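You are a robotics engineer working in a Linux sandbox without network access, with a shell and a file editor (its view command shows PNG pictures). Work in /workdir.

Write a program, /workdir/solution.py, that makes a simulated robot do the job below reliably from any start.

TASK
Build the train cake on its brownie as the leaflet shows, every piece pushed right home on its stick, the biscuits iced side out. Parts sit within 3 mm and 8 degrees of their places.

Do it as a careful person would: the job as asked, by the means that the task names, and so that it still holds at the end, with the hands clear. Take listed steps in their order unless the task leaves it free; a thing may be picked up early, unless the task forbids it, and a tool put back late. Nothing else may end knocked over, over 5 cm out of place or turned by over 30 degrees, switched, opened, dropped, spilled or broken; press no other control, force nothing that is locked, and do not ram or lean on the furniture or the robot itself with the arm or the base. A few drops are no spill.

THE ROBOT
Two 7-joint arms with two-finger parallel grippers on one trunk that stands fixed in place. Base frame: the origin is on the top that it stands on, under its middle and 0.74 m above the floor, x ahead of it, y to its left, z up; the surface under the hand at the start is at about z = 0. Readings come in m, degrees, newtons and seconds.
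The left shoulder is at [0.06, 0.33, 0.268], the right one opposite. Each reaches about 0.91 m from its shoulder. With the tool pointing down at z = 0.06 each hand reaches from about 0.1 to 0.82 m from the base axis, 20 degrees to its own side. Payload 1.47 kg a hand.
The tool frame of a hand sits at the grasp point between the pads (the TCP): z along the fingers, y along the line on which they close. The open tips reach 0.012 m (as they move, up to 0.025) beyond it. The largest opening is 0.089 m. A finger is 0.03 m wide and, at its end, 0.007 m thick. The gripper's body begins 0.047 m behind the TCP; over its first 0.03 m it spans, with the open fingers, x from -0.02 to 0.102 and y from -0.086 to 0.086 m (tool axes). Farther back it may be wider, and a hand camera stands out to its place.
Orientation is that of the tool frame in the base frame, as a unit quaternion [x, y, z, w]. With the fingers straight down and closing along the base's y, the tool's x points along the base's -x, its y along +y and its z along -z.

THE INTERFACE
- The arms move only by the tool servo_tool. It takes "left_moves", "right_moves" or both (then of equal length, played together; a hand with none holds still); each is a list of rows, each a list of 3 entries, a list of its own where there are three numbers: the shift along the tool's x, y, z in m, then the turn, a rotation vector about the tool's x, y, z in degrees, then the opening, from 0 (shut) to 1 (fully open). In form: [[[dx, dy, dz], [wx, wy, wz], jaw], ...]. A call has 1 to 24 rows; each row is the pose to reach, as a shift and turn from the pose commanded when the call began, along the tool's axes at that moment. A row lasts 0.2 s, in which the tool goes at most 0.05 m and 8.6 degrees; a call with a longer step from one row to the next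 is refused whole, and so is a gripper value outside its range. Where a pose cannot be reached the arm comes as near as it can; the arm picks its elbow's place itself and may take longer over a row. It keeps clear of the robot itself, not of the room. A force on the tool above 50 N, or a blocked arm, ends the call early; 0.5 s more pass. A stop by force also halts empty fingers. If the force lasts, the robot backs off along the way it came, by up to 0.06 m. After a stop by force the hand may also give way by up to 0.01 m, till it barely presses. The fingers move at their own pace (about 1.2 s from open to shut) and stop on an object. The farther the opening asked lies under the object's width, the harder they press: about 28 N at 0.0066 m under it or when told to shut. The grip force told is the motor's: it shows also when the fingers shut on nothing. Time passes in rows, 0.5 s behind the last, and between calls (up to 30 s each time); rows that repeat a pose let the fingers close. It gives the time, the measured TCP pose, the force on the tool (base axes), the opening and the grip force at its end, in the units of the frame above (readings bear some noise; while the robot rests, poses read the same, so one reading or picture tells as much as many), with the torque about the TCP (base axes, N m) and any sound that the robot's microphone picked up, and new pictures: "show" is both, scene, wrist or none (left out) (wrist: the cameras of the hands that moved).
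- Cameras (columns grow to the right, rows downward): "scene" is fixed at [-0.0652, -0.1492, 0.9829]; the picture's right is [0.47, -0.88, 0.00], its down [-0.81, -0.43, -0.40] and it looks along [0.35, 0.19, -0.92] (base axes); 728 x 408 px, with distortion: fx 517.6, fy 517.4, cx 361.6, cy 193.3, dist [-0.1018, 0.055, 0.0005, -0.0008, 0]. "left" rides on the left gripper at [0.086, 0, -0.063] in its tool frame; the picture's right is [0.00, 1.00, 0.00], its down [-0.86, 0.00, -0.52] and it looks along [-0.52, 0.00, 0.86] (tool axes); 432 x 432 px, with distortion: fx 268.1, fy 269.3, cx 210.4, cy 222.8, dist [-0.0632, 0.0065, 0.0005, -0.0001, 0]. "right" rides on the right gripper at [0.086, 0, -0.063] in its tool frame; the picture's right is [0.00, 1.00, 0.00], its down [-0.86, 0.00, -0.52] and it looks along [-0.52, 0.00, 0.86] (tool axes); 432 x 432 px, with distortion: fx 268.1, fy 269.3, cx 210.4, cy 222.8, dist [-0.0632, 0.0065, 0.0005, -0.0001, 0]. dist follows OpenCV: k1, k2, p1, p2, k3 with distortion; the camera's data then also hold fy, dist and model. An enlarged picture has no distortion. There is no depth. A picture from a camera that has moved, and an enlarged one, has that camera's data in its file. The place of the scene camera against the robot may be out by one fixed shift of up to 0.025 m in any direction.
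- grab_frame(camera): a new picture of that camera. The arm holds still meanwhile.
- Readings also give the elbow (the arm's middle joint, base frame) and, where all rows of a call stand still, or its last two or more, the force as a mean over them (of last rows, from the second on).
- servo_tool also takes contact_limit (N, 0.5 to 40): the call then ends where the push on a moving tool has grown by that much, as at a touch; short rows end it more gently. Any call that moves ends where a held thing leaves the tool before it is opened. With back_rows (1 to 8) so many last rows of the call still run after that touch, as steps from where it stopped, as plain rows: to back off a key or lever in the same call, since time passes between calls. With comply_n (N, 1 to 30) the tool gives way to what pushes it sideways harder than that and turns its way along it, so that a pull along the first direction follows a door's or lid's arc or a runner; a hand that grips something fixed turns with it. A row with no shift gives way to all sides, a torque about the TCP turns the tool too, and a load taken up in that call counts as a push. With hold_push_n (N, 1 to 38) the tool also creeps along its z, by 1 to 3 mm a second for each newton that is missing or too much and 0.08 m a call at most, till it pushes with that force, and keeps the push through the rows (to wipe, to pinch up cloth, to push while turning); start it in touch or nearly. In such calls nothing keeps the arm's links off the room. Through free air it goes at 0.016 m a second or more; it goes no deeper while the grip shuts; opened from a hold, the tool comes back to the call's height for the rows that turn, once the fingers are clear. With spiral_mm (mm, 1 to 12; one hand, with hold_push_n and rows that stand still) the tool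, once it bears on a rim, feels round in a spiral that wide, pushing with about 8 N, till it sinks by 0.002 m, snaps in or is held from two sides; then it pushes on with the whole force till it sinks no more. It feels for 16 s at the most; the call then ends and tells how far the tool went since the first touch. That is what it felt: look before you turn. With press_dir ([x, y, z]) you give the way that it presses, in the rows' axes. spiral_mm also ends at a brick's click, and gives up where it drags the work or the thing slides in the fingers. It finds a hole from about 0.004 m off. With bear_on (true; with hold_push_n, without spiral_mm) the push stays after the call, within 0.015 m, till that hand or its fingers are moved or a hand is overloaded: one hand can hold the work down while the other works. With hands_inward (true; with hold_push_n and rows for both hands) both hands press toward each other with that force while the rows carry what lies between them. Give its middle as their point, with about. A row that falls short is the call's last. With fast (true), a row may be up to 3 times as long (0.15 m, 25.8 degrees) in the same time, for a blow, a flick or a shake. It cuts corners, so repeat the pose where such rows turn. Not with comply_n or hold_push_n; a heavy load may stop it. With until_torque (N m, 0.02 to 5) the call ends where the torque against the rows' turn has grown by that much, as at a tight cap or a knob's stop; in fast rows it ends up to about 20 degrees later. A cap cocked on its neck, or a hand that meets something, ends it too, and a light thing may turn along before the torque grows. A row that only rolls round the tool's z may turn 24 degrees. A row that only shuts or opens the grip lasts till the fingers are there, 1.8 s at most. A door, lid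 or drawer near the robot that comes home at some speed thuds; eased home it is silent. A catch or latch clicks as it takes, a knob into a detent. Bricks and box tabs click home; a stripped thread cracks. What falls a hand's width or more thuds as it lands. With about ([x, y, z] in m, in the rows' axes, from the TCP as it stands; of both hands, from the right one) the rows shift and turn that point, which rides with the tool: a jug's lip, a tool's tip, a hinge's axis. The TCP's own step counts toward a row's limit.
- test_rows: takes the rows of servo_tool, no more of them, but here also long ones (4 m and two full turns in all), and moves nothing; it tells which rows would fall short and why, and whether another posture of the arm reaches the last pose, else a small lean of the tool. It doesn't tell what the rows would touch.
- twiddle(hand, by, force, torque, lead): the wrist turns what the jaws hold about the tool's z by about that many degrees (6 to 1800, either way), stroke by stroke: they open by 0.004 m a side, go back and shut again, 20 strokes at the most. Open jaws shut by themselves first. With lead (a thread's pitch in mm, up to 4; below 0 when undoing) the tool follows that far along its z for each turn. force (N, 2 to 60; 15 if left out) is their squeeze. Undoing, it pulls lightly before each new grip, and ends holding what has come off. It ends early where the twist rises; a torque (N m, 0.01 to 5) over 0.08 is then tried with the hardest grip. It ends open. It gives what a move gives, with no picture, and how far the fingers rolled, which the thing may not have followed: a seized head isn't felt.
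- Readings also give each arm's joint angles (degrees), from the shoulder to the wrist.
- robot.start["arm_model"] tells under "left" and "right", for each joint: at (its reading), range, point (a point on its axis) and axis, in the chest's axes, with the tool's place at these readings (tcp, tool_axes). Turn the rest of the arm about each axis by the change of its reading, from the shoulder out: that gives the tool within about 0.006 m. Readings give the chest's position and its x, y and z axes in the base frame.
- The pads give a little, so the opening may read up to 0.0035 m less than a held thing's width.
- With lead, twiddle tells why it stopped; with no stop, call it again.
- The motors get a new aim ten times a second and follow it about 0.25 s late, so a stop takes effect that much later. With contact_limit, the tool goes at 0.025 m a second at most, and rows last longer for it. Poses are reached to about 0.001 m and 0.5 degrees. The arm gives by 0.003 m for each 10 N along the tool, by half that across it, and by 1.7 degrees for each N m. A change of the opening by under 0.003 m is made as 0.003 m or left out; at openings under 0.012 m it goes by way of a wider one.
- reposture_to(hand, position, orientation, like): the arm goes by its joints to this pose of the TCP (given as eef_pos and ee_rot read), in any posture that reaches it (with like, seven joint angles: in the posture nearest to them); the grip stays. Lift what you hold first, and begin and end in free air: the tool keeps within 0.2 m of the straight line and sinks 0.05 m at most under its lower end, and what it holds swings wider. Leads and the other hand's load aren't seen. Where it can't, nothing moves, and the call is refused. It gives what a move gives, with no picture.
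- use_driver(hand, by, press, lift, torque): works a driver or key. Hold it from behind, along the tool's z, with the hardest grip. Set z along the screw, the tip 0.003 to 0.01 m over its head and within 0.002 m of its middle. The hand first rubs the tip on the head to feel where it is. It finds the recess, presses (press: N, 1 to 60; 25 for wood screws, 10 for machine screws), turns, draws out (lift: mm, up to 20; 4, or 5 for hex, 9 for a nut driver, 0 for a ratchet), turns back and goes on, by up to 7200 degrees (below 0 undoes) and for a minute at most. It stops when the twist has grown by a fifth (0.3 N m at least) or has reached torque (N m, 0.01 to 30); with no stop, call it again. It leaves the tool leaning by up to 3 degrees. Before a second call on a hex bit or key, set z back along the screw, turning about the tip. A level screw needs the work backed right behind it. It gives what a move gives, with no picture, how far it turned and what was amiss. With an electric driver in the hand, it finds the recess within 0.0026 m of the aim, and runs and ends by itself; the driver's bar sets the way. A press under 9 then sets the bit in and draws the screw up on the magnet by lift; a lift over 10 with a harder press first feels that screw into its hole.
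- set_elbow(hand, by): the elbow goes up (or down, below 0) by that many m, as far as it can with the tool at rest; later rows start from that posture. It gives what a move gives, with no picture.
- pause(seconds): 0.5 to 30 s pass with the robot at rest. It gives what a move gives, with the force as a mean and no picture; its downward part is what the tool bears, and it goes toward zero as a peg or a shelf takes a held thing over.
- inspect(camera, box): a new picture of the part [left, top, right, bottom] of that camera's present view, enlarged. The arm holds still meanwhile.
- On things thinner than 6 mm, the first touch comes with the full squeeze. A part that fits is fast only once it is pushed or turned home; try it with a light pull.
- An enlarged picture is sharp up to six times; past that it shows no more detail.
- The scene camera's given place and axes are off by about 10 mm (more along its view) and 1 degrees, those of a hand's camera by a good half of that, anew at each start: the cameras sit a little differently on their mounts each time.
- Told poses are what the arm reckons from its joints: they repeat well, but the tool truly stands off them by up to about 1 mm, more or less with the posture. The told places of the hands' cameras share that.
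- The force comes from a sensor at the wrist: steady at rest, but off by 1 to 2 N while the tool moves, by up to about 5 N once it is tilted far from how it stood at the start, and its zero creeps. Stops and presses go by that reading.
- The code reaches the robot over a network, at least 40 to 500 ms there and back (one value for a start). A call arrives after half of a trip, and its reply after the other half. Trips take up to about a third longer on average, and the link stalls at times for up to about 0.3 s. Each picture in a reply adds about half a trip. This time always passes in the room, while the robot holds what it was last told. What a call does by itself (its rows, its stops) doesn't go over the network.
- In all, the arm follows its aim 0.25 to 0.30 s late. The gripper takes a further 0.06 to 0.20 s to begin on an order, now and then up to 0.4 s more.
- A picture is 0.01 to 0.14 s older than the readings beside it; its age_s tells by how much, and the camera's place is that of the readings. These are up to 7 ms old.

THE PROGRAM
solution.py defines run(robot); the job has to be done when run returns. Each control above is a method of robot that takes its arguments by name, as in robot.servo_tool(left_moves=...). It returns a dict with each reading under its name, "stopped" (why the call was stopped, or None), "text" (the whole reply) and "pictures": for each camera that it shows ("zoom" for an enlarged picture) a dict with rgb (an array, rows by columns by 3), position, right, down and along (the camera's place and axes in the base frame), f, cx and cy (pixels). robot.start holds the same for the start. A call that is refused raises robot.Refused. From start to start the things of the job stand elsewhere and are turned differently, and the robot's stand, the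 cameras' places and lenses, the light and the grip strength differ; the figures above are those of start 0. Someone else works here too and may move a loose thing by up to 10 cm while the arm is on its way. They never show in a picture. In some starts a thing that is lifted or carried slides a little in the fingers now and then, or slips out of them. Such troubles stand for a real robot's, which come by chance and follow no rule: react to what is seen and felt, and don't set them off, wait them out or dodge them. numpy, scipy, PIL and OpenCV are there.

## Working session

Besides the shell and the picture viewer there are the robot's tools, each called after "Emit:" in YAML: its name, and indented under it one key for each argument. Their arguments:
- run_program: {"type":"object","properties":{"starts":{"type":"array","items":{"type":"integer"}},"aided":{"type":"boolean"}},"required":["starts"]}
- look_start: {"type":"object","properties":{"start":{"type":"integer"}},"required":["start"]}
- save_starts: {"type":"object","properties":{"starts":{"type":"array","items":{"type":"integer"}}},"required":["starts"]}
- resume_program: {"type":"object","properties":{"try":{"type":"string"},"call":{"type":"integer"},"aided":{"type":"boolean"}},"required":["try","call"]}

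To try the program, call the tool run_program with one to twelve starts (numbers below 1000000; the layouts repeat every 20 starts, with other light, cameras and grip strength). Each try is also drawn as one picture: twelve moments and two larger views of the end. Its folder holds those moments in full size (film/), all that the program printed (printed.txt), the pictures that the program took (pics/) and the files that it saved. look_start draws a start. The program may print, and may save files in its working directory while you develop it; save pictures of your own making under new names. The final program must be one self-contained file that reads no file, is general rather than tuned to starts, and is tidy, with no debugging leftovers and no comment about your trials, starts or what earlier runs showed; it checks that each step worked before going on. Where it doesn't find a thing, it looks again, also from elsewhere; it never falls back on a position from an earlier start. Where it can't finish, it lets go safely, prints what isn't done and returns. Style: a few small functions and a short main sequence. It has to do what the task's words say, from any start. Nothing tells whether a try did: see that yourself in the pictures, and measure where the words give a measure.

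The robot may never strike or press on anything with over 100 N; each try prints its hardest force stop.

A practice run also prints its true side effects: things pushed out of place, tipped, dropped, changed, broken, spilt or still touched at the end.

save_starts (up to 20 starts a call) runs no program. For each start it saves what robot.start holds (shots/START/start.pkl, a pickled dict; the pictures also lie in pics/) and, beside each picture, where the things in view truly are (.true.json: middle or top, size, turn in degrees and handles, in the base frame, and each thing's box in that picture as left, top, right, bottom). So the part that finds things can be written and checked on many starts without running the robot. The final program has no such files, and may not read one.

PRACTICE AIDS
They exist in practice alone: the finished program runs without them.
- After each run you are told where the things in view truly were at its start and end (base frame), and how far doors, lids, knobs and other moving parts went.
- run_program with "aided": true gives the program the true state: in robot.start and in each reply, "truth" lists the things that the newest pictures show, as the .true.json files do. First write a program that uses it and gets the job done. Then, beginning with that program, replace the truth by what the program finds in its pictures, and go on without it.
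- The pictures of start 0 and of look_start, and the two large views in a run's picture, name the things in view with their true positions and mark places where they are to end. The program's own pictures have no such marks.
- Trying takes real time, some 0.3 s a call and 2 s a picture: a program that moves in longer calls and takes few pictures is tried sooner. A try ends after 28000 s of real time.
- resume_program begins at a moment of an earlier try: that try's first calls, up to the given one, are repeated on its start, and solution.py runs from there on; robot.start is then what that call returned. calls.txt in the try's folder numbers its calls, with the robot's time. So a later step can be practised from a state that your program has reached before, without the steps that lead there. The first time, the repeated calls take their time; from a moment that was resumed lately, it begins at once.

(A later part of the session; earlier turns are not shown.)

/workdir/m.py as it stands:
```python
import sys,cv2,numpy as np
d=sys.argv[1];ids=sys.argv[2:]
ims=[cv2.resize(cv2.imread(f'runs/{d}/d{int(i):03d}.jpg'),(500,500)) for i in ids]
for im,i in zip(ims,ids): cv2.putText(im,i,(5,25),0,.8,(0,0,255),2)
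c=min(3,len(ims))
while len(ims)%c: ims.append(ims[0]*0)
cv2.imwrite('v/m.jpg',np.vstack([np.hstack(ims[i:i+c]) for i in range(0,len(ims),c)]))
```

```bash
cd /workdir && for s in 58 67; do echo "--- $s"; awk '/===== boiler [0-9]/{p=1} /===== boiler door/{p=0} p' runs/038_start$s/log.txt | grep -v "flips\|confirm" | cut -c1-170 | head -64; done; grep -n "large wheel\|evidence\|===== rear" runs/038_start67/log.txt | head -40 | cut -c1-160
```

```text
--- 58
 743 ===== boiler 463.00 521.40
 756   recheck boiler 0.88 @[391.3 86.6 32.1] d<[-0.1 -0.1 0.1] [-1.9 0.4 0.2]>
 756     evidence 0.03 1.00 0.24
 761 plan right 3.53 grasp 0.00 strain [1.1 2.4] crowd [0.0 0.0] checks 12 <[398.7 84.1 42.6] az 161 lean 0 to 101> <[312.2 -121.9 90.4] az -177 lean 0 to 23>
     (d049)
 776   grip 49.20 49.6/0.8 49.6/1.6 49.6/1.3 49.6/1.3
 782   grip 46.10 47.6/2.6 47.6/1.9 47.6/2.4 47.6/1.7
 785   in hand 0.82 12 @[7.8 -0.1 13.2] d<[-0.2 -0.2 2.6] [0.0 -0.2 0.2]> 2.10
     (d050)
 786     evidence 0.24 1.00 0.64
 786 plan right 2.38 grasp 0 strain [2.4] crowd [0.0] checks 2 <[312.2 -121.8 93.1] az -177 lean 0 to 36>
 794   in hand 0.81 12 @[8.1 -0.2 15.6] d<[0.3 -0.0 2.4] [1.0 0.1 0.0]> 2.10
     (d051)
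 795   base 0.80 @[335.9 -121.0 68.7] d<[-0.9 -0.2 0.6] [0.1 -0.2 0.0]> [79.9]
     (d052)
 798   in hand 0.82 12 @[8.1 -0.2 15.5] d<[-0.0 -0.1 -0.1] [1.3 -0.0 0.0]> 1.80
     (d053)
 800   base 0.75 @[335.7 -121.2 68.7] d<[-0.1 -0.1 0.0] [0.1 -0.1 -0.0]> [74.9 73.3]
     (d054)
 803     out 24.40 push -0.00 side [-0.3 0.2 0.0] g 2.00 [-1.1 -0.3 0.3]
 805     out 21.40 push 0.70 side [-0.6 -0.9 -0.0] g 1.40 [-0.5 -0.3 0.2]
 815     out 18.40 push 1.80 side [-0.1 -0.1 -0.0] g 0.10 [-0.2 0.3 0.4]
 818     out 15.40 push 4.50 side [-0.7 -0.2 -0.0] g 1.60 [-0.0 0.2 1.2]
 818   felt to 15.40
 821 plan right 2.51 grasp 0 strain [2.5] crowd [0.0] checks 2 <[310.9 -123.0 95.9] az -177 lean 2 to -88>
 825   in hand 0.37 12 @[7.1 -0.2 12.0] d<[0.0 0.0 0.2] [0.0 28.4 0.0]> 0.10
     (d055)
 827 TROUBLE the boiler is not to be seen in the fingers
 835   recheck boiler 0.00 @[310.1 -123.6 30.0] d<[0.0 0.0 0.0] [0.0 0.0 0.0]>
 850   search boiler 0 None
 850   recheck boiler 0.00 @[310.1 -123.6 30.0] d<[0.0 0.0 0.0] [0.0 0.0 0.0]>
 917   search boiler 0 None
 917   recheck boiler 0.00 @[310.1 -123.6 30.0] d<[0.0 0.0 0.0] [0.0 0.0 0.0]>
 929   search boiler 0 None
 929   recheck boiler 0.00 @[310.1 -123.6 30.0] d<[0.0 0.0 0.0] [0.0 0.0 0.0]>
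 942   search boiler 0 None
 942 TROUBLE the boiler is not to be seen
 944   recheck boiler 0.00 @[310.1 -123.6 30.0] d<[0.0 0.0 0.0] [0.0 0.0 0.0]>
 958   search boiler 0 None
 958   recheck boiler 0.00 @[310.1 -123.6 30.0] d<[0.0 0.0 0.0] [0.0 0.0 0.0]>
1035   search boiler 0 None
1035   recheck boiler 0.00 @[310.1 -123.6 30.0] d<[0.0 0.0 0.0] [0.0 0.0 0.0]>
1049   search boiler 0 None
1049   recheck boiler 0.00 @[310.1 -123.6 30.0] d<[0.0 0.0 0.0] [0.0 0.0 0.0]>
1063   search boiler 0 None
1063 TROUBLE the boiler is not to be seen
1065   recheck boiler 0.00 @[310.1 -123.6 30.0] d<[0.0 0.0 0.0] [0.0 0.0 0.0]>
1083   search boiler 0 None
1083   recheck boiler 0.00 @[310.1 -123.6 30.0] d<[0.0 0.0 0.0] [0.0 0.0 0.0]>
1163   search boiler 0 None
1163   recheck boiler 0.00 @[310.1 -123.6 30.0] d<[0.0 0.0 0.0] [0.0 0.0 0.0]>
1178   search boiler 0 None
1178   recheck boiler 0.00 @[310.1 -123.6 30.0] d<[0.0 0.0 0.0] [0.0 0.0 0.0]>
1194   search boiler 0 None
1194 TROUBLE the boiler is not to be seen
1196   recheck boiler 0.00 @[310.1 -123.6 30.0] d<[0.0 0.0 0.0] [0.0 0.0 0.0]>
1212   search boiler 0 None
1212   recheck boiler 0.00 @[310.1 -123.6 30.0] d<[0.0 0.0 0.0] [0.0 0.0 0.0]>
1289   search boiler 0 None
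1289   recheck boiler 0.00 @[310.1 -123.6 30.0] d<[0.0 0.0 0.0] [0.0 0.0 0.0]>
1303   search boiler 0 None
1303   recheck boiler 0.00 @[310.1 -123.6 30.0] d<[0.0 0.0 0.0] [0.0 0.0 0.0]>
1318   search boiler 0 None
1318 TROUBLE the boiler is not to be seen
--- 67
 919 ===== boiler 677.50 751.90
 932   recheck boiler 0.82 @[388.7 265.9 32.2] d<[0.1 0.5 -0.5] [-0.5 -1.9 -0.4]>
 932     evidence 0.48 1.00 0.97
 934 plan left 2.02 grasp 0.00 strain [0.4 1.6] crowd [0.0 0.0] checks 10 <[391.8 273.1 42.6] az -113 lean 0 to 10> <[294.5 62.2 89.8] az 178 lean 0 to 30>
     (d050)
 948   grip 49.20 49.7/1.2 49.7/1.6 49.7/1.0 49.7/1.3
 955   grip 46.10 46.9/2.7 46.9/1.8 46.9/1.9 46.9/1.5
 962   grip 43.00 44.1/1.9 44.1/2.2 44.1/1.6 44.1/1.6
 966   in hand 0.78 12 @[9.1 0.2 13.8] d<[0.8 0.2 4.1] [-0.4 -0.8 0.2]> 1.20
     (d051)
 968     evidence 0.97 1.00 0.84
 969 plan left 1.61 grasp 0 strain [1.6] crowd [0.0] checks 2 <[295.9 62.0 93.0] az 179 lean 1 to 22>
 979   in hand 0.79 12 @[9.2 0.5 16.2] d<[0.1 0.2 2.5] [1.2 0.3 0.1]> 2.00
     (d052)
 981   base 0.72 @[318.5 62.8 68.6] d<[-0.7 1.4 1.1] [0.0 -0.2 0.1]> [72.5 73.1]
     (d053)
 985   in hand 0.78 12 @[9.7 0.1 16.2] d<[0.5 -0.3 0.0] [1.2 0.1 -0.1]> 0.90
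     (d054)
 987   base 0.70 @[318.2 62.7 68.5] d<[-0.2 -0.1 -0.1] [-0.0 -0.0 0.0]> [70.3 70.6]
     (d055)
 992     out 24.40 push -0.10 side [0.2 -0.2 0.0] g 1.50 [-0.3 -0.2 -0.1]
 996     out 21.40 push 1.20 side [0.2 -0.4 0.0] g 9.00 [-0.6 -0.1 0.4]
1008     out 18.40 push 1.10 side [0.2 -0.9 0.0] g 11.20 [-0.4 -0.1 0.2]
1014     out 15.40 push 3.30 side [-0.4 0.2 0.0] g 11.10 [-0.2 -0.4 0.8]
1014   felt to 15.40
1020 plan left 1.53 grasp 0 strain [1.5] crowd [0.0] checks 2 <[295.2 62.7 96.4] az 179 lean 2 to -79>
1027 TROUBLE stopped in row 2 (left hand): the held thing left the tool; the commanded pose is now the measured one
1037   recheck boiler 0.00 @[292.9 63.7 30.0] d<[0.0 0.0 0.0] [0.0 0.0 0.0]>
1057   search boiler 0.57 @[293.4 159.9 22.6]
1057     evidence 0 -0.00 0.48
1070   recheck boiler 0.69 @[292.9 159.2 21.6] d<[-0.4 -0.8 -1.0] [-0.3 0.3 -0.5]>
1070     evidence 0.48 1.00 0.46
1076 plan right 5.66 grasp 0.70 strain [1.3 1.1] crowd [2.6 0.0] checks 42 <[300.9 158.9 35.0] az 178 lean 0 to -23> <[293.3 63.4 93.7] az 179 lean 0 to 54>
     (d056)
1107   grip 49.20 48.6/1.7 48.6/1.6 48.6/1.2 48.6/1.4
1127   grip 46.10 47.3/1.4 47.3/1.2 47.3/1.2 47.3/1.0
1150   grip 43.00 43.7/1.1 43.7/1.1 43.7/1.8 43.7/1.5
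1158   in hand 0.48 12 @[6.8 -0.9 13.1] d<[-0.9 -0.9 -1.5] [-0.5 -1.4 -0.3]> 0.80
     (d057)
1159     evidence 0.46 1.00 0.11
1160 plan right 1.13 grasp 0 strain [1.1] crowd [0.0] checks 2 <[292.6 64.4 93.1] az 178 lean 2 to 13>
1170   in hand 0.59 12 @[8.1 -0.5 10.7] d<[1.3 0.5 -2.5] [1.0 -1.0 -0.3]> 1.60
     (d058)
1172   base 0.84 @[314.8 61.6 68.4] d<[-3.2 -1.0 -0.0] [0.1 -0.2 -0.0]> [83.8]
     (d059)
1177   in hand 0.55 12 @[8.2 -0.4 10.8] d<[0.1 0.1 0.1] [0.4 0.1 0.1]> 1.60
     (d060)
1178   base 0.81 @[314.5 61.6 68.1] d<[-0.2 -0.1 -0.4] [-0.0 -0.1 0.0]> [81.3]
     (d061)
1184     out 24.40 push 0.00 side [-0.5 -0.1 -0.0] g 1.20 [0.5 0.3 0.0]
1186     out 21.40 push 1.30 side [0.1 0.6 -0.0] g 1.90 [-0.3 0.3 0.9]
1191     out 18.40 push 1.40 side [-0.2 0.1 -0.0] g 0.20 [-0.6 -0.1 0.3]
1194     out 15.40 push 2.60 side [-0.3 0.2 -0.0] g 2.70 [-0.7 0.4 0.5]
1194   felt to 15.40
1197 plan right 1.13 grasp 0 strain [1.1] crowd [0.0] checks 2 <[290.3 62.4 90.2] az 178 lean 3 to -24>
1204   in hand 0.59 12 @[8.7 -0.5 5.2] d<[0.5 -0.1 -6.0] [0.7 -2.9 0.1]> 2.30
     (d062)
1206   base 0.78 @[314.7 61.9 68.3] d<[0.2 0.3 0.2] [0.0 -0.1 0.0]> [78.1]
     (d063)
1211   in hand 0.58 12 @[9.2 -0.5 4.4] d<[0.5 -0.0 -0.8] [-0.1 -0.3 0.1]> 2.10
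     (d064)
1213   base 0.84 @[314.7 61.8 68.6] d<[-0.0 -0.0 0.3] [0.0 -0.0 -0.0]> [83.6]
     (d065)
1218     out 24.40 push 0.80 side [0.0 0.1 -0.0] g 2.30 [0.0 0.4 0.5]
8: 113     evidence 0 1.00 0.48
10: 153 found large wheel 0.54 @[232.5 319.6 43.8]
11: 154     evidence 0 1.00 0.99
14: 236 found large wheel 0.50 @[246.1 -181.6 42.3]
15: 236     evidence 0 1.00 0.97
22: 411     evidence 0 1.00 0.87
24: 415     evidence 0 1.00 0.99
26: 423     evidence 0 1.00 0.91
33: 471     evidence 0.99 1.00 1.15
36: 471   confirm large wheel 0.72 @[233.0 319.2 42.6] d<[0.5 -0.4 -1.3] [-0.0 -0.4 -0.4]>
46: 492     evidence 1.15 1.00 1.35
71: 525 ===== rear right wheel 352.00 279.10
73: 537   recheck large wheel 0.62 @[232.6 318.2 44.4] d<[0.1 -1.4 0.5] [-0.0 -0.5 -0.2]>
74: 537     evidence 0.99 1.00 1.31
77: 538   confirm large wheel 0.52 @[232.2 319.0 44.3] d<[-0.5 0.8 -0.0] [0.0 0.2 2.0]>
80: 545   confirm large wheel 0.90 @[232.7 318.7 44.0] d<[0.1 0.5 -0.4] [0.0 0.2 0.1]>
81: 547   confirm large wheel 0.88 @[233.5 318.8 43.5] d<[0.9 0.6 -0.8] [0.0 0.2 0.2]>
86: 561     evidence 1.31 1.00 1.34
114: 614     evidence 0.91 1.00 1.17
117: 615   confirm large wheel 0.75 @[245.2 -183.6 41.2] d<[-0.9 -1.9 -1.2] [-0.0 -0.9 -0.5]>
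130: 636     evidence 1.17 1.00 1.35
153: 668 ===== rear left wheel 436.90 504.60
155: 677   recheck large wheel 0.69 @[247.2 -183.3 42.4] d<[1.0 -1.7 0.1] [-0.0 -2.6 -0.6]>
156: 677     evidence 0.97 1.00 1.20
159: 677   confirm large wheel 0.63 @[246.3 -183.3 41.9] d<[-0.8 0.1 -0.6] [-0.0 0.6 1.3]>
168: 693   confirm large wheel 0.91 @[247.9 -183.1 43.0] d<[0.7 0.2 0.5] [0.0 0.8 -0.1]>
169: 695   confirm large wheel 0.91 @[248.1 -183.2 43.0] d<[0.9 0.1 0.6] [0.0 0.7 -0.0]>
174: 711     evidence 1.20 1.00 1.34
276: 932     evidence 0.48 1.00 0.97
289: 968     evidence 0.97 1.00 0.84
310:1057     evidence 0 -0.00 0.48
313:1070     evidence 0.48 1.00 0.46
326:1159     evidence 0.46 1.00 0.11
384:1315     evidence 0.11 1.00 0.59
397:1353     evidence 0.59 1.00 0.36
463:1525     evidence 0.36 0.00 0.67
466:1541     evidence 0.67 1.00 0.51
478:1575     evidence 0.51 1.00 0.50
490:1611     evidence 0.50 1.00 0.53
502:1643     evidence 0.53 1.00 0.46
```

```bash
cd /workdir && python m.py 038_start58 49 50 51 53 54 55 && cp v/m.jpg v/m1.jpg && python m.py 038_start67 50 51 52 54 55 57
```

```text
(no output)
```

View /workdir/v/m1.jpg

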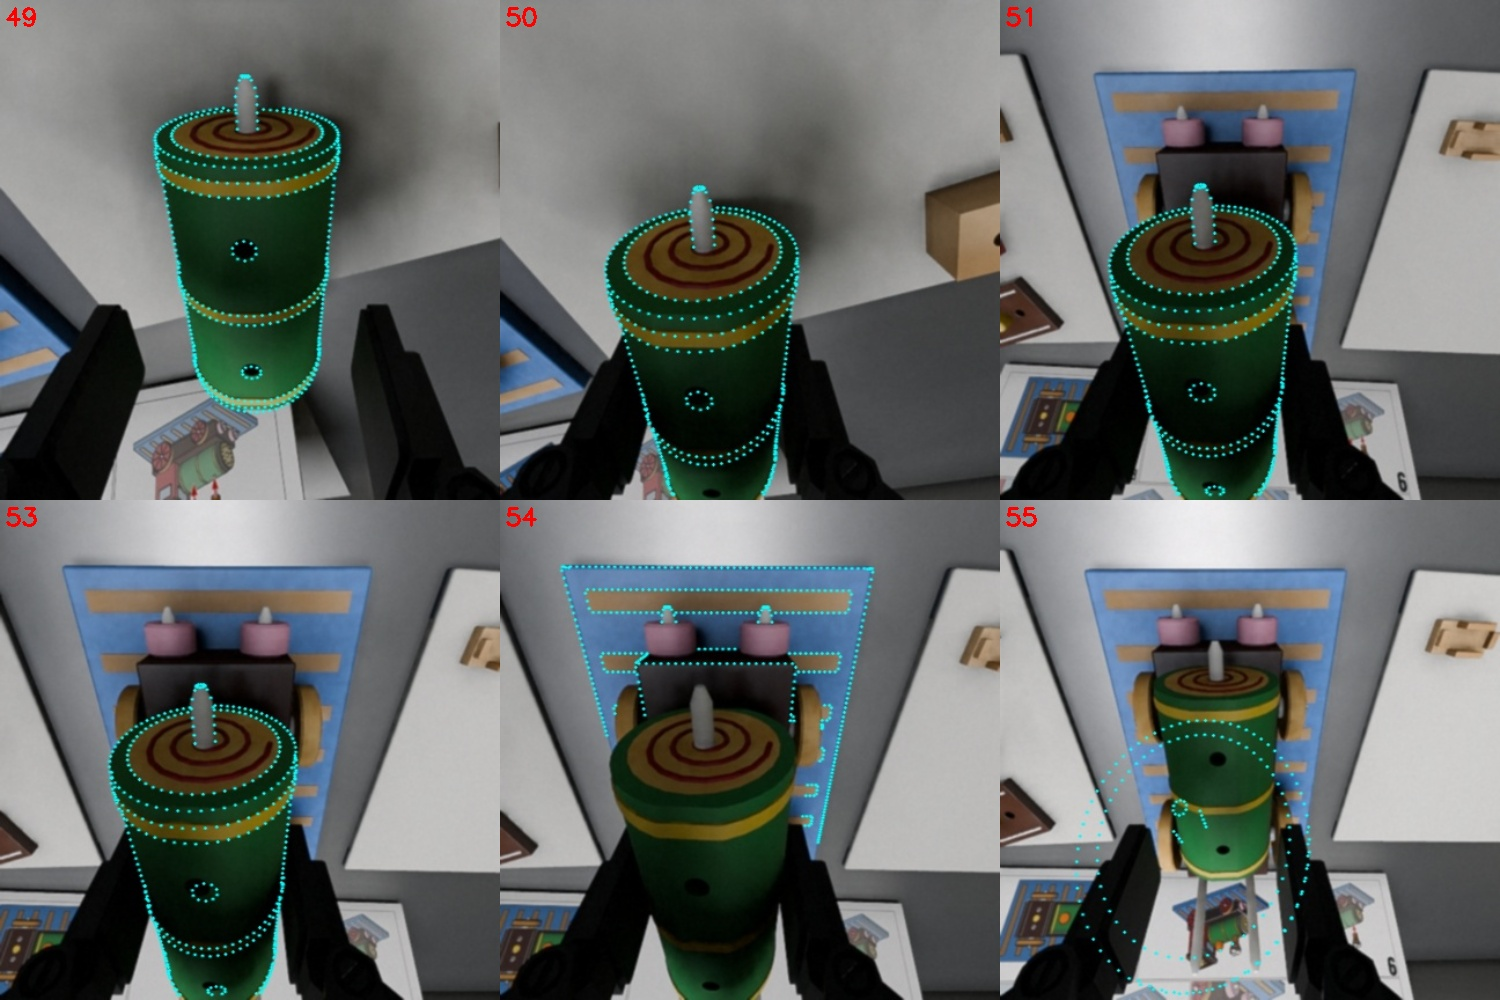

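View /workdir/v/m.jpg

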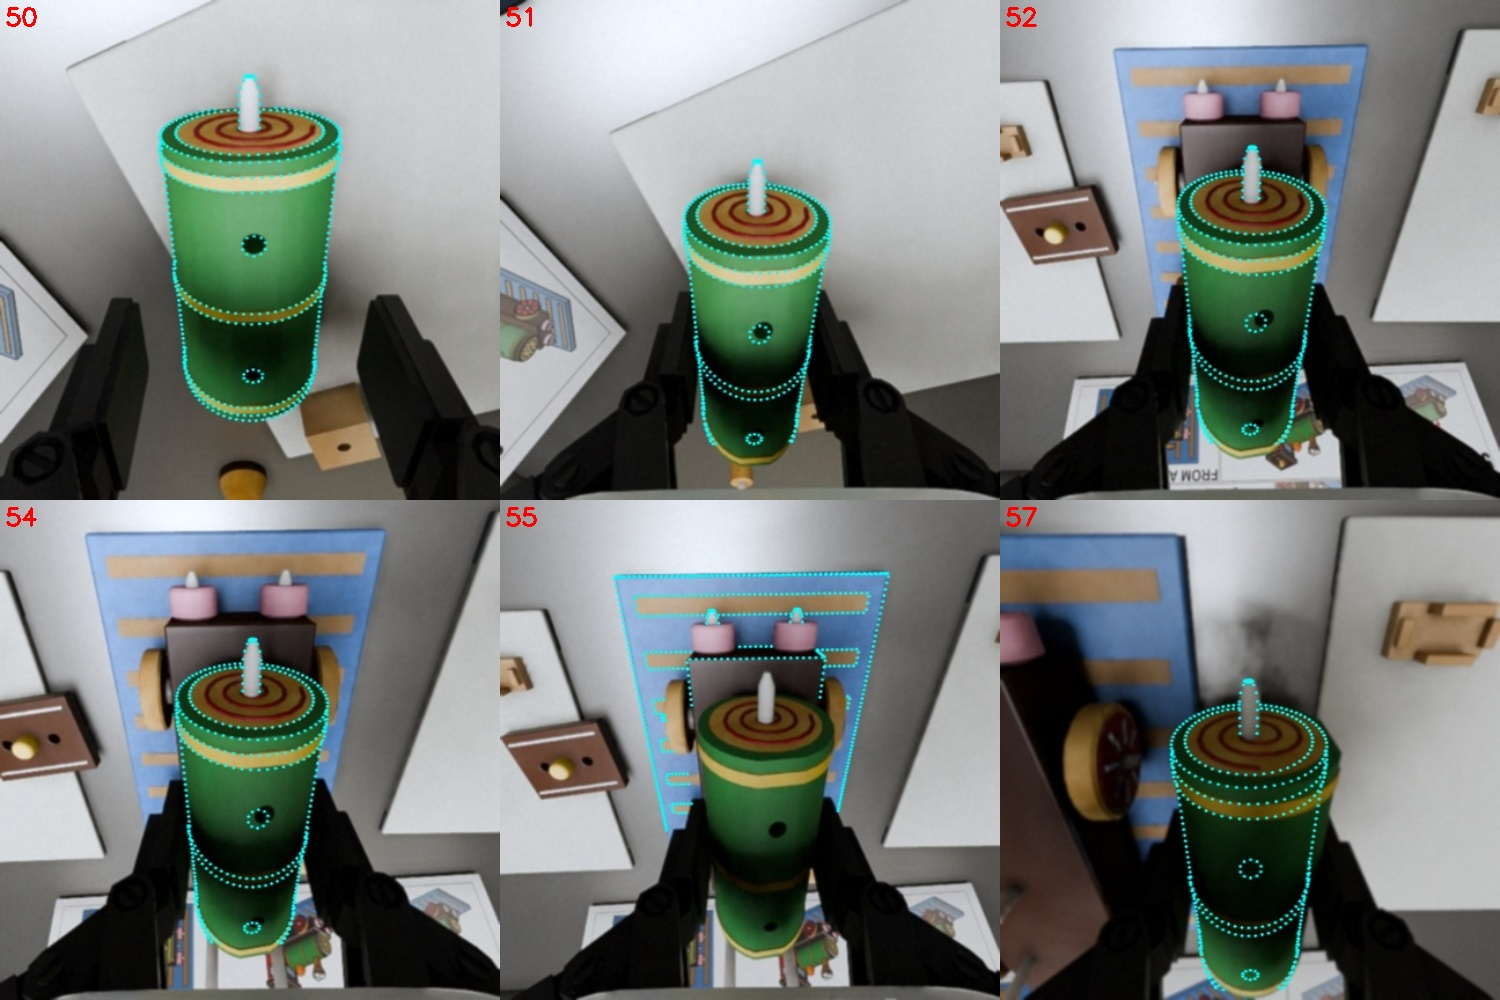

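```bash
cd /workdir && wc -l src/*.py && cat src/a_geometry.py src/b_things.py
```

```text
  169 src/a_geometry.py
  287 src/b_things.py
  295 src/c_vision.py
  181 src/d_arm.py
  225 src/e_scene.py
  130 src/f_plan.py
  395 src/g_job.py
 1682 total
"""Builds the train cake: finds each piece with the hand cameras, pushes it home on its stick and checks it."""
import collections
import contextlib
import functools
import itertools

import cv2
import numpy as np
from scipy.spatial.transform import Rotation

MM = 0.001
FULL_OPENING = 0.0888
CAMERA = np.array([0.086, 0, -0.063])  # in the tool's frame
EX, EY, EZ = np.eye(3)


# ---------------------------------------------------------------- poses and solids

def unit(v):
    return v / np.maximum(np.linalg.norm(v, axis=-1, keepdims=True), 1e-12)


def across(axis):
    """Two unit vectors square to an axis and to each other."""
    u = unit(np.cross(axis, EZ if abs(axis[2]) < 0.9 else EX))
    return u, np.cross(axis, u)


def pose(position, axes=np.eye(3)):
    T = np.eye(4)
    T[:3, :3], T[:3, 3] = axes, position
    return T


def shift(*mm):
    return pose(np.ravel(mm) * MM)


def turn(axis, degrees):
    return pose(0, Rotation.from_rotvec(axis * np.radians(degrees)).as_matrix())


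def lifted(T, height):
    return pose(EZ * height) @ T


def upright(T):
    """The pose set flat on the table."""
    return pose(T[:3, 3] * [1, 1, 0]) @ turn(EZ, np.degrees(np.arctan2(T[1, 0], T[0, 0])))


def apply(T, points):
    return points @ T[:3, :3].T + T[:3, 3]


def rotvec(axes):
    return Rotation.from_matrix(axes).as_rotvec()


def apart(A, B):
    """How far two poses lie apart, in m and degrees."""
    cosine = (np.trace(A[:3, :3].T @ B[:3, :3]) - 1) / 2
    return np.linalg.norm(A[:3, 3] - B[:3, 3]), np.degrees(np.arccos(np.clip(cosine, -1, 1)))


def within(A, B, mm, degrees):
    return all(np.less(apart(A, B), (mm * MM, degrees)))


def spaced(length, step):
    """Fractions that spread points evenly along a length."""
    n = max(2, round(length / step))
    return (np.arange(n)[:, None] + 0.5) / n


inv = np.linalg.inv


class Shape:
    """Painted boxes and cones, given in mm, with points along their edges. A smooth shape shows its outline only."""

    def __init__(self, step, smooth=False):
        self.step, self.smooth, self.boxes, self.cones, self.edges = step * MM, smooth, [], [], []
        self.low, self.high = np.full(3, np.inf), np.full(3, -np.inf)

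    def grow(self, low, high):
        self.low, self.high = np.minimum(self.low, low), np.maximum(self.high, high)
        self.centre, self.radius = (self.low + self.high) / 2, np.linalg.norm(self.high - self.low) / 2

    def box(self, a, b, paint):
        low, high = np.minimum(a, b) * MM, np.maximum(a, b) * MM
        self.boxes.append((low, high, paint))
        self.grow(low, high)
        size = high - low
        for axis in np.flatnonzero(size > 2.1 * MM):
            ends = [{0} if i == axis else {0, 1} if size[i] > 1.2 * MM else {0.5} for i in range(3)]
            t = spaced(size[axis], self.step)
            for corner in itertools.product(*ends):
                self.edges.append((low + (corner + t * np.eye(3)[axis]) * size, np.eye(3)[axis] + 0 * t))

    def lathe(self, origin, axis, profile, paint, rims=()):
        """A body of revolution from (height, radius) pairs; rims are the pairs that show as an edge."""
        origin, profile = np.array(origin) * MM, np.array(profile) * MM
        for (h0, r0), (h1, r1) in zip(profile, profile[1:]):
            self.cones.append((origin + h0 * axis, axis, h1 - h0, r0, r1, paint))
        for h, r in profile:
            self.grow(origin + h * axis - r * (1 - abs(axis)), origin + h * axis + r * (1 - abs(axis)))
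        u, v = across(axis)
        for h, r in profile[list(rims)]:
            t = 2 * np.pi * spaced(max(2 * np.pi * r, 10 * self.step), self.step)
            self.edges.append((origin + h * axis + r * (np.cos(t) * u + np.sin(t) * v), np.cos(t) * v - np.sin(t) * u))

    def outline(self, eye):
        """Points and directions of all edges and of the cones' silhouettes, as seen from eye."""
        edges = list(self.edges)
        for origin, axis, length, r0, r1, _ in self.cones:
            height = (eye - origin) @ axis
            out = eye - origin - height * axis
            c = (r0 + (r1 - r0) * height / length) / max(np.linalg.norm(out), 1e-9)
            if length > 1.4 * MM and abs(c) < 0.98:
                t = spaced(length, self.step)
                for sign in (1, -1):
                    side = c * unit(out) + sign * np.sqrt(1 - c * c) * np.cross(axis, unit(out))
                    run = length * axis + (r1 - r0) * side
                    edges.append((origin + r0 * side + t * run, unit(run) + 0 * t))
        return [np.concatenate(part) for part in zip(*edges)]

    def cast(self, eye, rays):
        """For each ray from eye: how many of its lengths away it first meets the shape, and the paint there."""
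        depth, paints = np.full(len(rays), np.inf), np.full(len(rays), '', 'U8')

        def meet(t, hit, paint):
            hit = hit & (t > 0) & (t < depth)
            depth[hit], paints[hit] = t[hit], paint

        with np.errstate(all='ignore'):
            for low, high, paint in self.boxes:
                a, b = (low - eye)[:, None] / rays.T, (high - eye)[:, None] / rays.T
                near, far = np.minimum(a, b), np.maximum(a, b)
                near = np.maximum(np.maximum(near[0], near[1]), near[2])
                meet(near, (near < far[0]) & (near < far[1]) & (near < far[2]), paint)
            squared = (rays * rays).sum(1)
            for origin, axis, length, r0, r1, paint in self.cones:
                eye_h, ray_h, slope = (eye - origin) @ axis, rays @ axis, (r1 - r0) / length
                out, eye_r = eye - origin - eye_h * axis, r0 + slope * eye_h
                a, b, c = squared - ray_h ** 2, rays @ out, out @ out
                A, B = a - (slope * ray_h) ** 2, b - eye_r * slope * ray_h
                t = (-B - np.sqrt(B * B - A * (c - eye_r ** 2))) / A
                meet(t, abs(eye_h + t * ray_h - length / 2) <= length / 2, paint)
                for h, r in ((0, r0), (length, r1)):
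                    t = (h - eye_h) / ray_h
                    meet(t, (a * t + 2 * b) * t + c <= r * r, paint)
        return depth, paints

    def distance(self, points):
        """How far points lie outside the shape (below 0: inside). Mere markings are left out."""
        def outside(*beyond):
            return np.sqrt(sum(np.maximum(b, 0) ** 2 for b in beyond)) + np.minimum(np.maximum.reduce(beyond), 0)

        found = [outside(*(abs(points - (low + high) / 2) - (high - low) / 2).T)
                 for low, high, _ in self.boxes if min(high - low) > 1.1 * MM]
        for origin, axis, length, r0, r1, _ in self.cones:
            if length > 1.1 * MM:
                h = (points - origin) @ axis
                r = np.sqrt(np.maximum(((points - origin) ** 2).sum(1) - h * h, 0))
                found.append(outside(abs(h - length / 2) - length / 2, r - np.interp(h, (0, length), (r0, r1))))
        return np.minimum.reduce(found)


# ---------------------------------------------------------------- what the things look like

def add_stick(shape, foot, axis, length, paint='white'):
    shape.lathe(foot, axis, [(0, 3), (length - 4.2, 3), (length, 1.2)], paint, [2])


def add_spot(shape, middle, axis, radius, paint='dark', height=0.05):
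    shape.lathe(middle, axis, [(0, radius), (height, radius)], paint, [1])


def chassis_shape():
    """The brownie on its blue track; x points to the train's front, the origin lies on the table."""
    s = Shape(3)
    s.box([-119.2, -74.5, 0], [119.2, 74.5, 12], 'blue')
    for x in range(-105, 106, 30):
        s.box([x - 5, -66, 11.8], [x + 5, 66, 12.4], 'tan')
    s.box([-92.7, -32.9, 25], [84.6, 32.9, 55.6], 'brown')
    for side in (1, -1):
        for x, z in ((47, 36.4), (-57, 42.4)):
            s.lathe([x, side * 32.9, z], side * EY, [(0, 6.8), (4.8, 6.8)], 'white', [0, 1])
            add_stick(s, [x, side * 37.7, z], side * EY, 16.3)
        add_stick(s, [84.6, side * 21, 38.1], EX, 19.4)
        add_stick(s, [-60, side * 16, 55.6], EZ, 81.4)
        add_stick(s, [25 + side * 27, 0, 55.6], EZ, 22.4)
    return s


def disc_shape(radius, half, paint, icing=None):
    """A biscuit or ring sweet; z points out of the iced side."""
    s = Shape(2)
    profile = [(-half, radius - 1.2), (1.2 - half, radius), (half - 1.2, radius), (half, radius - 1.2)]
    s.lathe([0, 0, 0], EZ, profile, paint, range(4))
    add_spot(s, [0, 0, -half], -EZ, 4.2, 'hole')
    if icing:
        add_spot(s, [0, 0, half], EZ, radius - (3.5 if icing == 'red' else 3), icing, 0.7)
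        add_spot(s, [0, 0, half + 0.7], EZ, 4.55, 'hole')
    else:
        add_spot(s, [0, 0, half], EZ, 4.2, 'hole')
    return s


def boiler_shape():
    s = Shape(2.5)
    s.lathe([0, 0, 0], EX, [(-52, 27), (52, 27)], 'green', [0, 1])
    for x in (-46, 0, 46):
        s.lathe([x, 0, 0], EX, [(-2.1, 27.6), (2.1, 27.6)], 'yellow', [0, 1])
    for end in (1, -1):
        add_spot(s, [end * 52, 0, 0], end * EX, 22.4, 'tan', 0.3)
        add_spot(s, [end * 27, 0, 26.7], EZ, 3.35, height=0.35)
    add_stick(s, [52, 0, 2], EX, 16)
    return s


def cab_shape():
    s = Shape(2.5)
    s.box([-25.55, -27.75, 0], [25.55, 27.75, 67.6], 'red')
    for side in (1, -1):
        add_spot(s, [0, side * 16, 67.6], EZ, 3.7)
        for inset, proud, paint in ((0, 1, 'yellow'), (1.9, 1.05, 'glass')):
            s.box([side * 25.55, inset - 18.8, 39.5 + inset], [side * (25.55 + proud), 18.8 - inset, 62.6 - inset], paint)
            s.box([inset - 16.9, side * 27.75, 36 + inset], [16.9 - inset, side * (27.75 + proud), 59 - inset], paint)
    return s


def roof_shape():
    s = Shape(2)
    s.box([-27.6, -34.7, 0], [27.6, 34.7, 9.2], 'brown')
    s.lathe([0, 0, 9.2], EZ, [(0, 6.4), (10.8, 6.4), (12.8, 4.9)], 'yellow', [0, 2])
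    for side in (1, -1):
        add_spot(s, [0, side * 16, 9.2], EZ, 4)
        s.box([side * 21 - 1, -31, 9.2], [side * 21 + 1, 31, 10.2], 'white')
    return s


def gumdrop_shape():
    s = Shape(1.2, smooth=True)
    s.lathe([0, 0, 0], EZ, [(0, 11.5), (11, 11.5), (18, 8), (20.2, 1.4)], 'orange', range(4))
    add_stick(s, [0, 0, 0], -EZ, 20, 'pale')
    return s


def funnel_shape():
    s = Shape(1.5)
    s.lathe([0, 0, 0], EZ, [(0, 9), (18, 9), (34, 16)], 'wafer', [0])
    s.lathe([0, 0, 0], EZ, [(34, 16.1), (40.2, 16.1)], 'brown', [0, 1])
    s.cones.append((EZ * 40.2 * MM, EZ, 7 * MM, 12 * MM, 10 * MM, 'white'))
    add_stick(s, [0, 0, 0], -EZ, 20, 'pale')
    return s


def board_shape(side):
    """A cake board with its holders and its block; x points away from the robot."""
    s = Shape(4)
    s.box([-115, -125, 0], [115, 125, 8], 'white')
    for x, y in [(-80, -85 * side), (-80, 0)] + [(-5, -80)] * (side < 0):
        s.box([x - 11, y - 22, 8], [x + 11, y + 22, 16], 'tan')
        s.box([x - 9, y - 10, 16], [x + 9, y + 10, 25], 'tan')
    s.box([-91, 80 * side - 11, 8], [-69, 80 * side + 11, 25], 'tan')
    s.box([59, 85 * side - 16, 8], [91, 85 * side + 16, 32], 'tan')
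    add_spot(s, [75, 85 * side, 32], EZ, 3.4)
    return s


def plan_view_shape():
    """The leaflet's picture of the cake from above; x runs up the page from the middle of its foot."""
    s = Shape(3)
    s.box([14, -180, 0], [83, -70, 0.2], 'blue')
    s.box([35, -138, 0], [62, -88, 0.4], 'green')
    s.box([33, -166, 0], [64, -141, 0.4], 'brown')
    return s


def leaflet_shape():
    s = plan_view_shape()
    s.box([0, -210, -3], [305, 210, 0], 'white')
    return s


def stand_shape():
    """The robot's columns and its camera pole, with the room that it keeps round them."""
    s = Shape(50)
    s.box([-25, -31, 0], [78, 31, 108], 'dark')
    for x, y, radius, height in ((60, 330, 65, 300), (60, -330, 65, 300), (-25, 0, 35, 900)):
        s.lathe([x, y, 0], EZ, [(0, radius), (height, radius)], 'dark')
    return s


def finger_reach(opening):
    """How far (mm) the fingertips stand beyond the TCP; they swing on a parallelogram."""
    return np.sqrt(58 ** 2 - (opening / 2 - 7) ** 2) - 33


def hand_boxes(opening):
    """The gripper in the tool frame (mm): two corners and the spacing of test points for each box."""
    half, tip = opening / 2, finger_reach(opening)
    finger = [([-15, half, tip - 9], [15, half + 7, tip], 3.5), ([-15, half, tip - 43], [15, half + 14, tip - 9], 5),
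              ([-11, half, tip - 56], [11, half + 28, tip - 43], 8), ([-11, 0, -85], [11, min(half + 50, 87), tip - 56], 10)]
    mirrored = [(np.multiply(a, [1, -1, 1]), np.multiply(b, [1, -1, 1]), step) for a, b, step in finger]
    return finger + mirrored + [([-24, -52, -70], [32, 52, -45], 10), ([-45, -52, -150], [37, 52, -70], 18),
                                ([-57, -25, -120], [-30, 25, -80], 14), ([32, -18, -110], [112, 18, -46], 10),
                                ([-40, -40, -270], [40, 40, -150], 30), ([-60, -60, -320], [60, 60, -270], 40)]


def hand_shape(opening):
    s = Shape(50)
    for a, b, _ in hand_boxes(opening / MM)[:9]:
        s.box(a, b, 'dark')
    return s


@functools.lru_cache
def hand_points(opening):
    """Points all over the hand, and how far each must keep from a thing to stand for its patch."""
    points, margins = [], []
    for a, b, step in hand_boxes(opening / MM):
        grid = np.stack(np.meshgrid(*[np.linspace(p, q, int(abs(p - q) / step) + 2) for p, q in zip(a, b)]), -1)
        skin = np.ones(grid.shape[:3], bool)
        skin[1:-1, 1:-1, 1:-1] = False
        points.append(grid[skin] * MM)
        margins.append(np.full(skin.sum(), 0.3 * step * MM))
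    return np.concatenate(points), np.concatenate(margins)


class Thing:
    """A shape at a place. Its evidence tells how clearly it has been seen which way round it is."""

    def __init__(self, shape, T, kind=None):
        self.shape, self.T, self.kind, self.evidence = shape, T, kind, 0

    def at(self, T):
        return Thing(self.shape, T, self.kind)

    @property
    def centre(self):
        return apply(self.T, self.shape.centre)

    @property
    def heart(self):
        return apply(self.T, self.kind.heart)

    @property
    def points(self):
        return apply(self.T, self.shape.outline(EZ + EX)[0])

    def overlaps(self, others):
        return any(other.distance(self.heart[None])[0] < 3 * MM for other in others)

    def cast(self, eye, rays):
        back = inv(self.T)
        return self.shape.cast(apply(back, eye), rays @ back[:3, :3].T)

    def distance(self, points):
        return self.shape.distance(apply(inv(self.T), points))


def grasps(middle, closing, approach, width, leans, offsets, depths, cost=0):
    """Ways to hold a thing at a point (mm): the tool's pose on it, its width there, and how awkward that is.

    The hand leans about the closing line; the point lies an offset beside the pads' middle, a depth from their tips.
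    """
    axes = pose(np.array(middle) * MM, np.array([np.cross(closing, approach), closing, approach]).T)
    return [Grasp(axes @ turn(EY, lean) @ turn(EZ, side) @ shift(offset, 0, depth - finger_reach(width)), width * MM,
                  cost + (offset / 10) ** 4 + 0.7 * depths.index(depth))
            for lean, side, offset, depth in itertools.product(leans, (0, 180), offsets, depths)]


def steepness(T):
    """How much from above (up to 1) the hand's camera sees a piece, given the tool's pose on that."""
    return unit(apply(T, CAMERA))[2]


def showing_stick(holds):
    """Those grasps in which the hand's camera sees a piece's stick; the more from the side, the better."""
    slopes = [steepness(grasp.T) for grasp in holds]
    return [grasp._replace(cost=grasp.cost + 20 * max(0, slope - 0.45)) for grasp, slope in zip(holds, slopes) if slope < 0.8]


def sparing(point, holds):
    """Those grasps in which the pads keep off a point (mm) of the thing."""
    places = [apply(inv(grasp.T), np.array(point) * MM) / MM for grasp in holds]
    return [grasp for grasp, (x, _, z) in zip(holds, places) if abs(x) > 15 or z > finger_reach(grasp.width / MM)]


Grasp = collections.namedtuple('Grasp', 'T width cost')


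class Kind:
    """A sort of thing: its shape and telling paint, the ways it may rest, as (turn, height in mm), and be held.

    flip turns it into a pose that looks much the same; twin, into one that is just as good. A thing with a front
    differs from its flip on that face alone. A soft thing is squeezed by few mm, and by more only if the grip
    stays under the least force (N) that carries it.
    """

    def __init__(self, name, shape, paint, rests, holds=(), flip=None, twin=None, front=None, squeeze=None, least=0):
        self.name, self.shape, self.paint, self.grasps, self.front = name, shape, paint, holds, front
        self.squeeze, self.soft, self.least = squeeze or 4.5, squeeze is not None, least
        self.rests = [shift(0, 0, height) @ T for T, height in rests]
        self.flips, self.twins = [[LEVEL] + [T] * (T is not None) for T in (flip, twin)]
        self.round = not shape.boxes and all(axis[2] for _, axis, *_ in shape.cones)
        self.pegged = self.round and self.soft
        self.heart = shape.centre + self.pegged * 10 * MM * EZ

    def alike(self, T, step=15):
        """All poses that are as good as T; round things are spun from where their y lies level."""
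        level = np.degrees(np.arctan2(T[2, 1], T[2, 0]))
        spins = [turn(EZ, level + spin) for spin in range(0, 360, step)] if self.round else [LEVEL]
        return [T @ spin @ twin for spin in spins for twin in self.twins]


LEVEL, UPENDED, REVERSED, CROSSWISE = np.eye(4), turn(EX, 180), turn(EZ, 180), turn(EZ, 90)
OFFSETS = (0, 5, -5, 9, -9)


def disc_kind(name, radius, half, paint, icing, holder):
    rests = [(turn(EY, 90), holder), (LEVEL, half + 4), (UPENDED, half + 4), (turn(EY, 90), radius + 4)]
    holds = grasps([0, 0, 0], EY, EX, 2 * radius - 1.4, range(-75, 76, 15), (0, 7, -7, 9.5, -9.5, 12, -12), (11, 7, 4))
    holds += grasps([0, 0, 0], EY, EX, 2 * radius - 1.4, (30, 45, -30, -45), (12.8, -12.8), [2.2], 2)
    sides = dict(flip=UPENDED, front=EZ) if icing else dict(twin=UPENDED)
    return Kind(name, disc_shape(radius, half, paint, icing), paint, rests, holds, **sides)


CHASSIS = Kind('brownie', chassis_shape(), 'blue', [(LEVEL, 0)], flip=REVERSED)
LEAFLET = Kind('leaflet', plan_view_shape(), 'blue', [(turn(EY, -60), 0)])
LARGE = disc_kind('large wheel', 27.9, 5, 'tan', 'red', 43)
SMALL = disc_kind('small wheel', 21.9, 5, 'tan', 'red', 37)
RING = disc_kind('ring sweet', 11, 6.5, 'pink', None, 35)
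BISCUIT = disc_kind('chocolate biscuit', 24.85, 4.5, 'brown', 'yellow', 40)
BOILER = Kind('boiler', boiler_shape(), 'green', [(LEVEL, 30)], flip=REVERSED, front=EX, squeeze=4.8, least=2, holds=[
    grasp for x in (0, 12, -12, 24, -24) for roll in (0, 15, -15, 30, -30) for lean in range(-30, 31, 15)
    for grasp in grasps([x, 0, 0], turn(EX, roll)[:3, 1], -turn(EX, roll)[:3, 2], 54, [lean], [0], (11, 8),
                        (x / 7) ** 2 + abs(lean) / 2)])
CAB = Kind('cab', cab_shape(), 'red', [(LEVEL, 6)], flip=CROSSWISE, twin=REVERSED, squeeze=5.3, least=1.1,
           holds=grasps([0, 0, 67.6], EX, -EZ, 52, (0, 15, -15, 30, -30), (0, 8, -8), (13.5, 11)))
ROOF = Kind('roof', roof_shape(), 'brown', [(LEVEL, 6)], flip=CROSSWISE, twin=REVERSED, holds=[
    grasp for closing, width in ((EY, 69.2), (EX, 55))
    for grasp in grasps([0, 0, 9.2], closing, -EZ, width, (0, 10, -10), (0, 9, -9), (6.5, 4.5))])
GUMDROP = Kind('gumdrop', gumdrop_shape(), 'orange', [(turn(EY, 93), 15), (LEVEL, 28), (UPENDED, 23)],
               showing_stick(grasps([0, 0, 7], EY, -EZ, 23, (0, 22, 34, *range(45, 151, 15)), OFFSETS, (8, 5, 3, 1.5))),
               flip=shift(0, 0, 18) @ UPENDED, squeeze=4)
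FUNNEL = Kind('funnel', funnel_shape(), 'wafer', [(turn(EY, 78), 13), (turn(EY, 105), 28), (UPENDED, 44), (LEVEL, 32)],
              showing_stick(grasps([0, 0, 37], EY, -EZ, 31.5, range(0, 121, 15), OFFSETS, (10, 6))
                            + sparing([0, 0, 17], grasps([0, 0, 6], EY, -EZ, 18, range(60, 151, 15), OFFSETS, (7, 4), 3))),
              squeeze=3)
PLAINEST_FIRST = [BOILER, CAB, LARGE, ROOF, FUNNEL, BISCUIT, SMALL, GUMDROP, RING]
```

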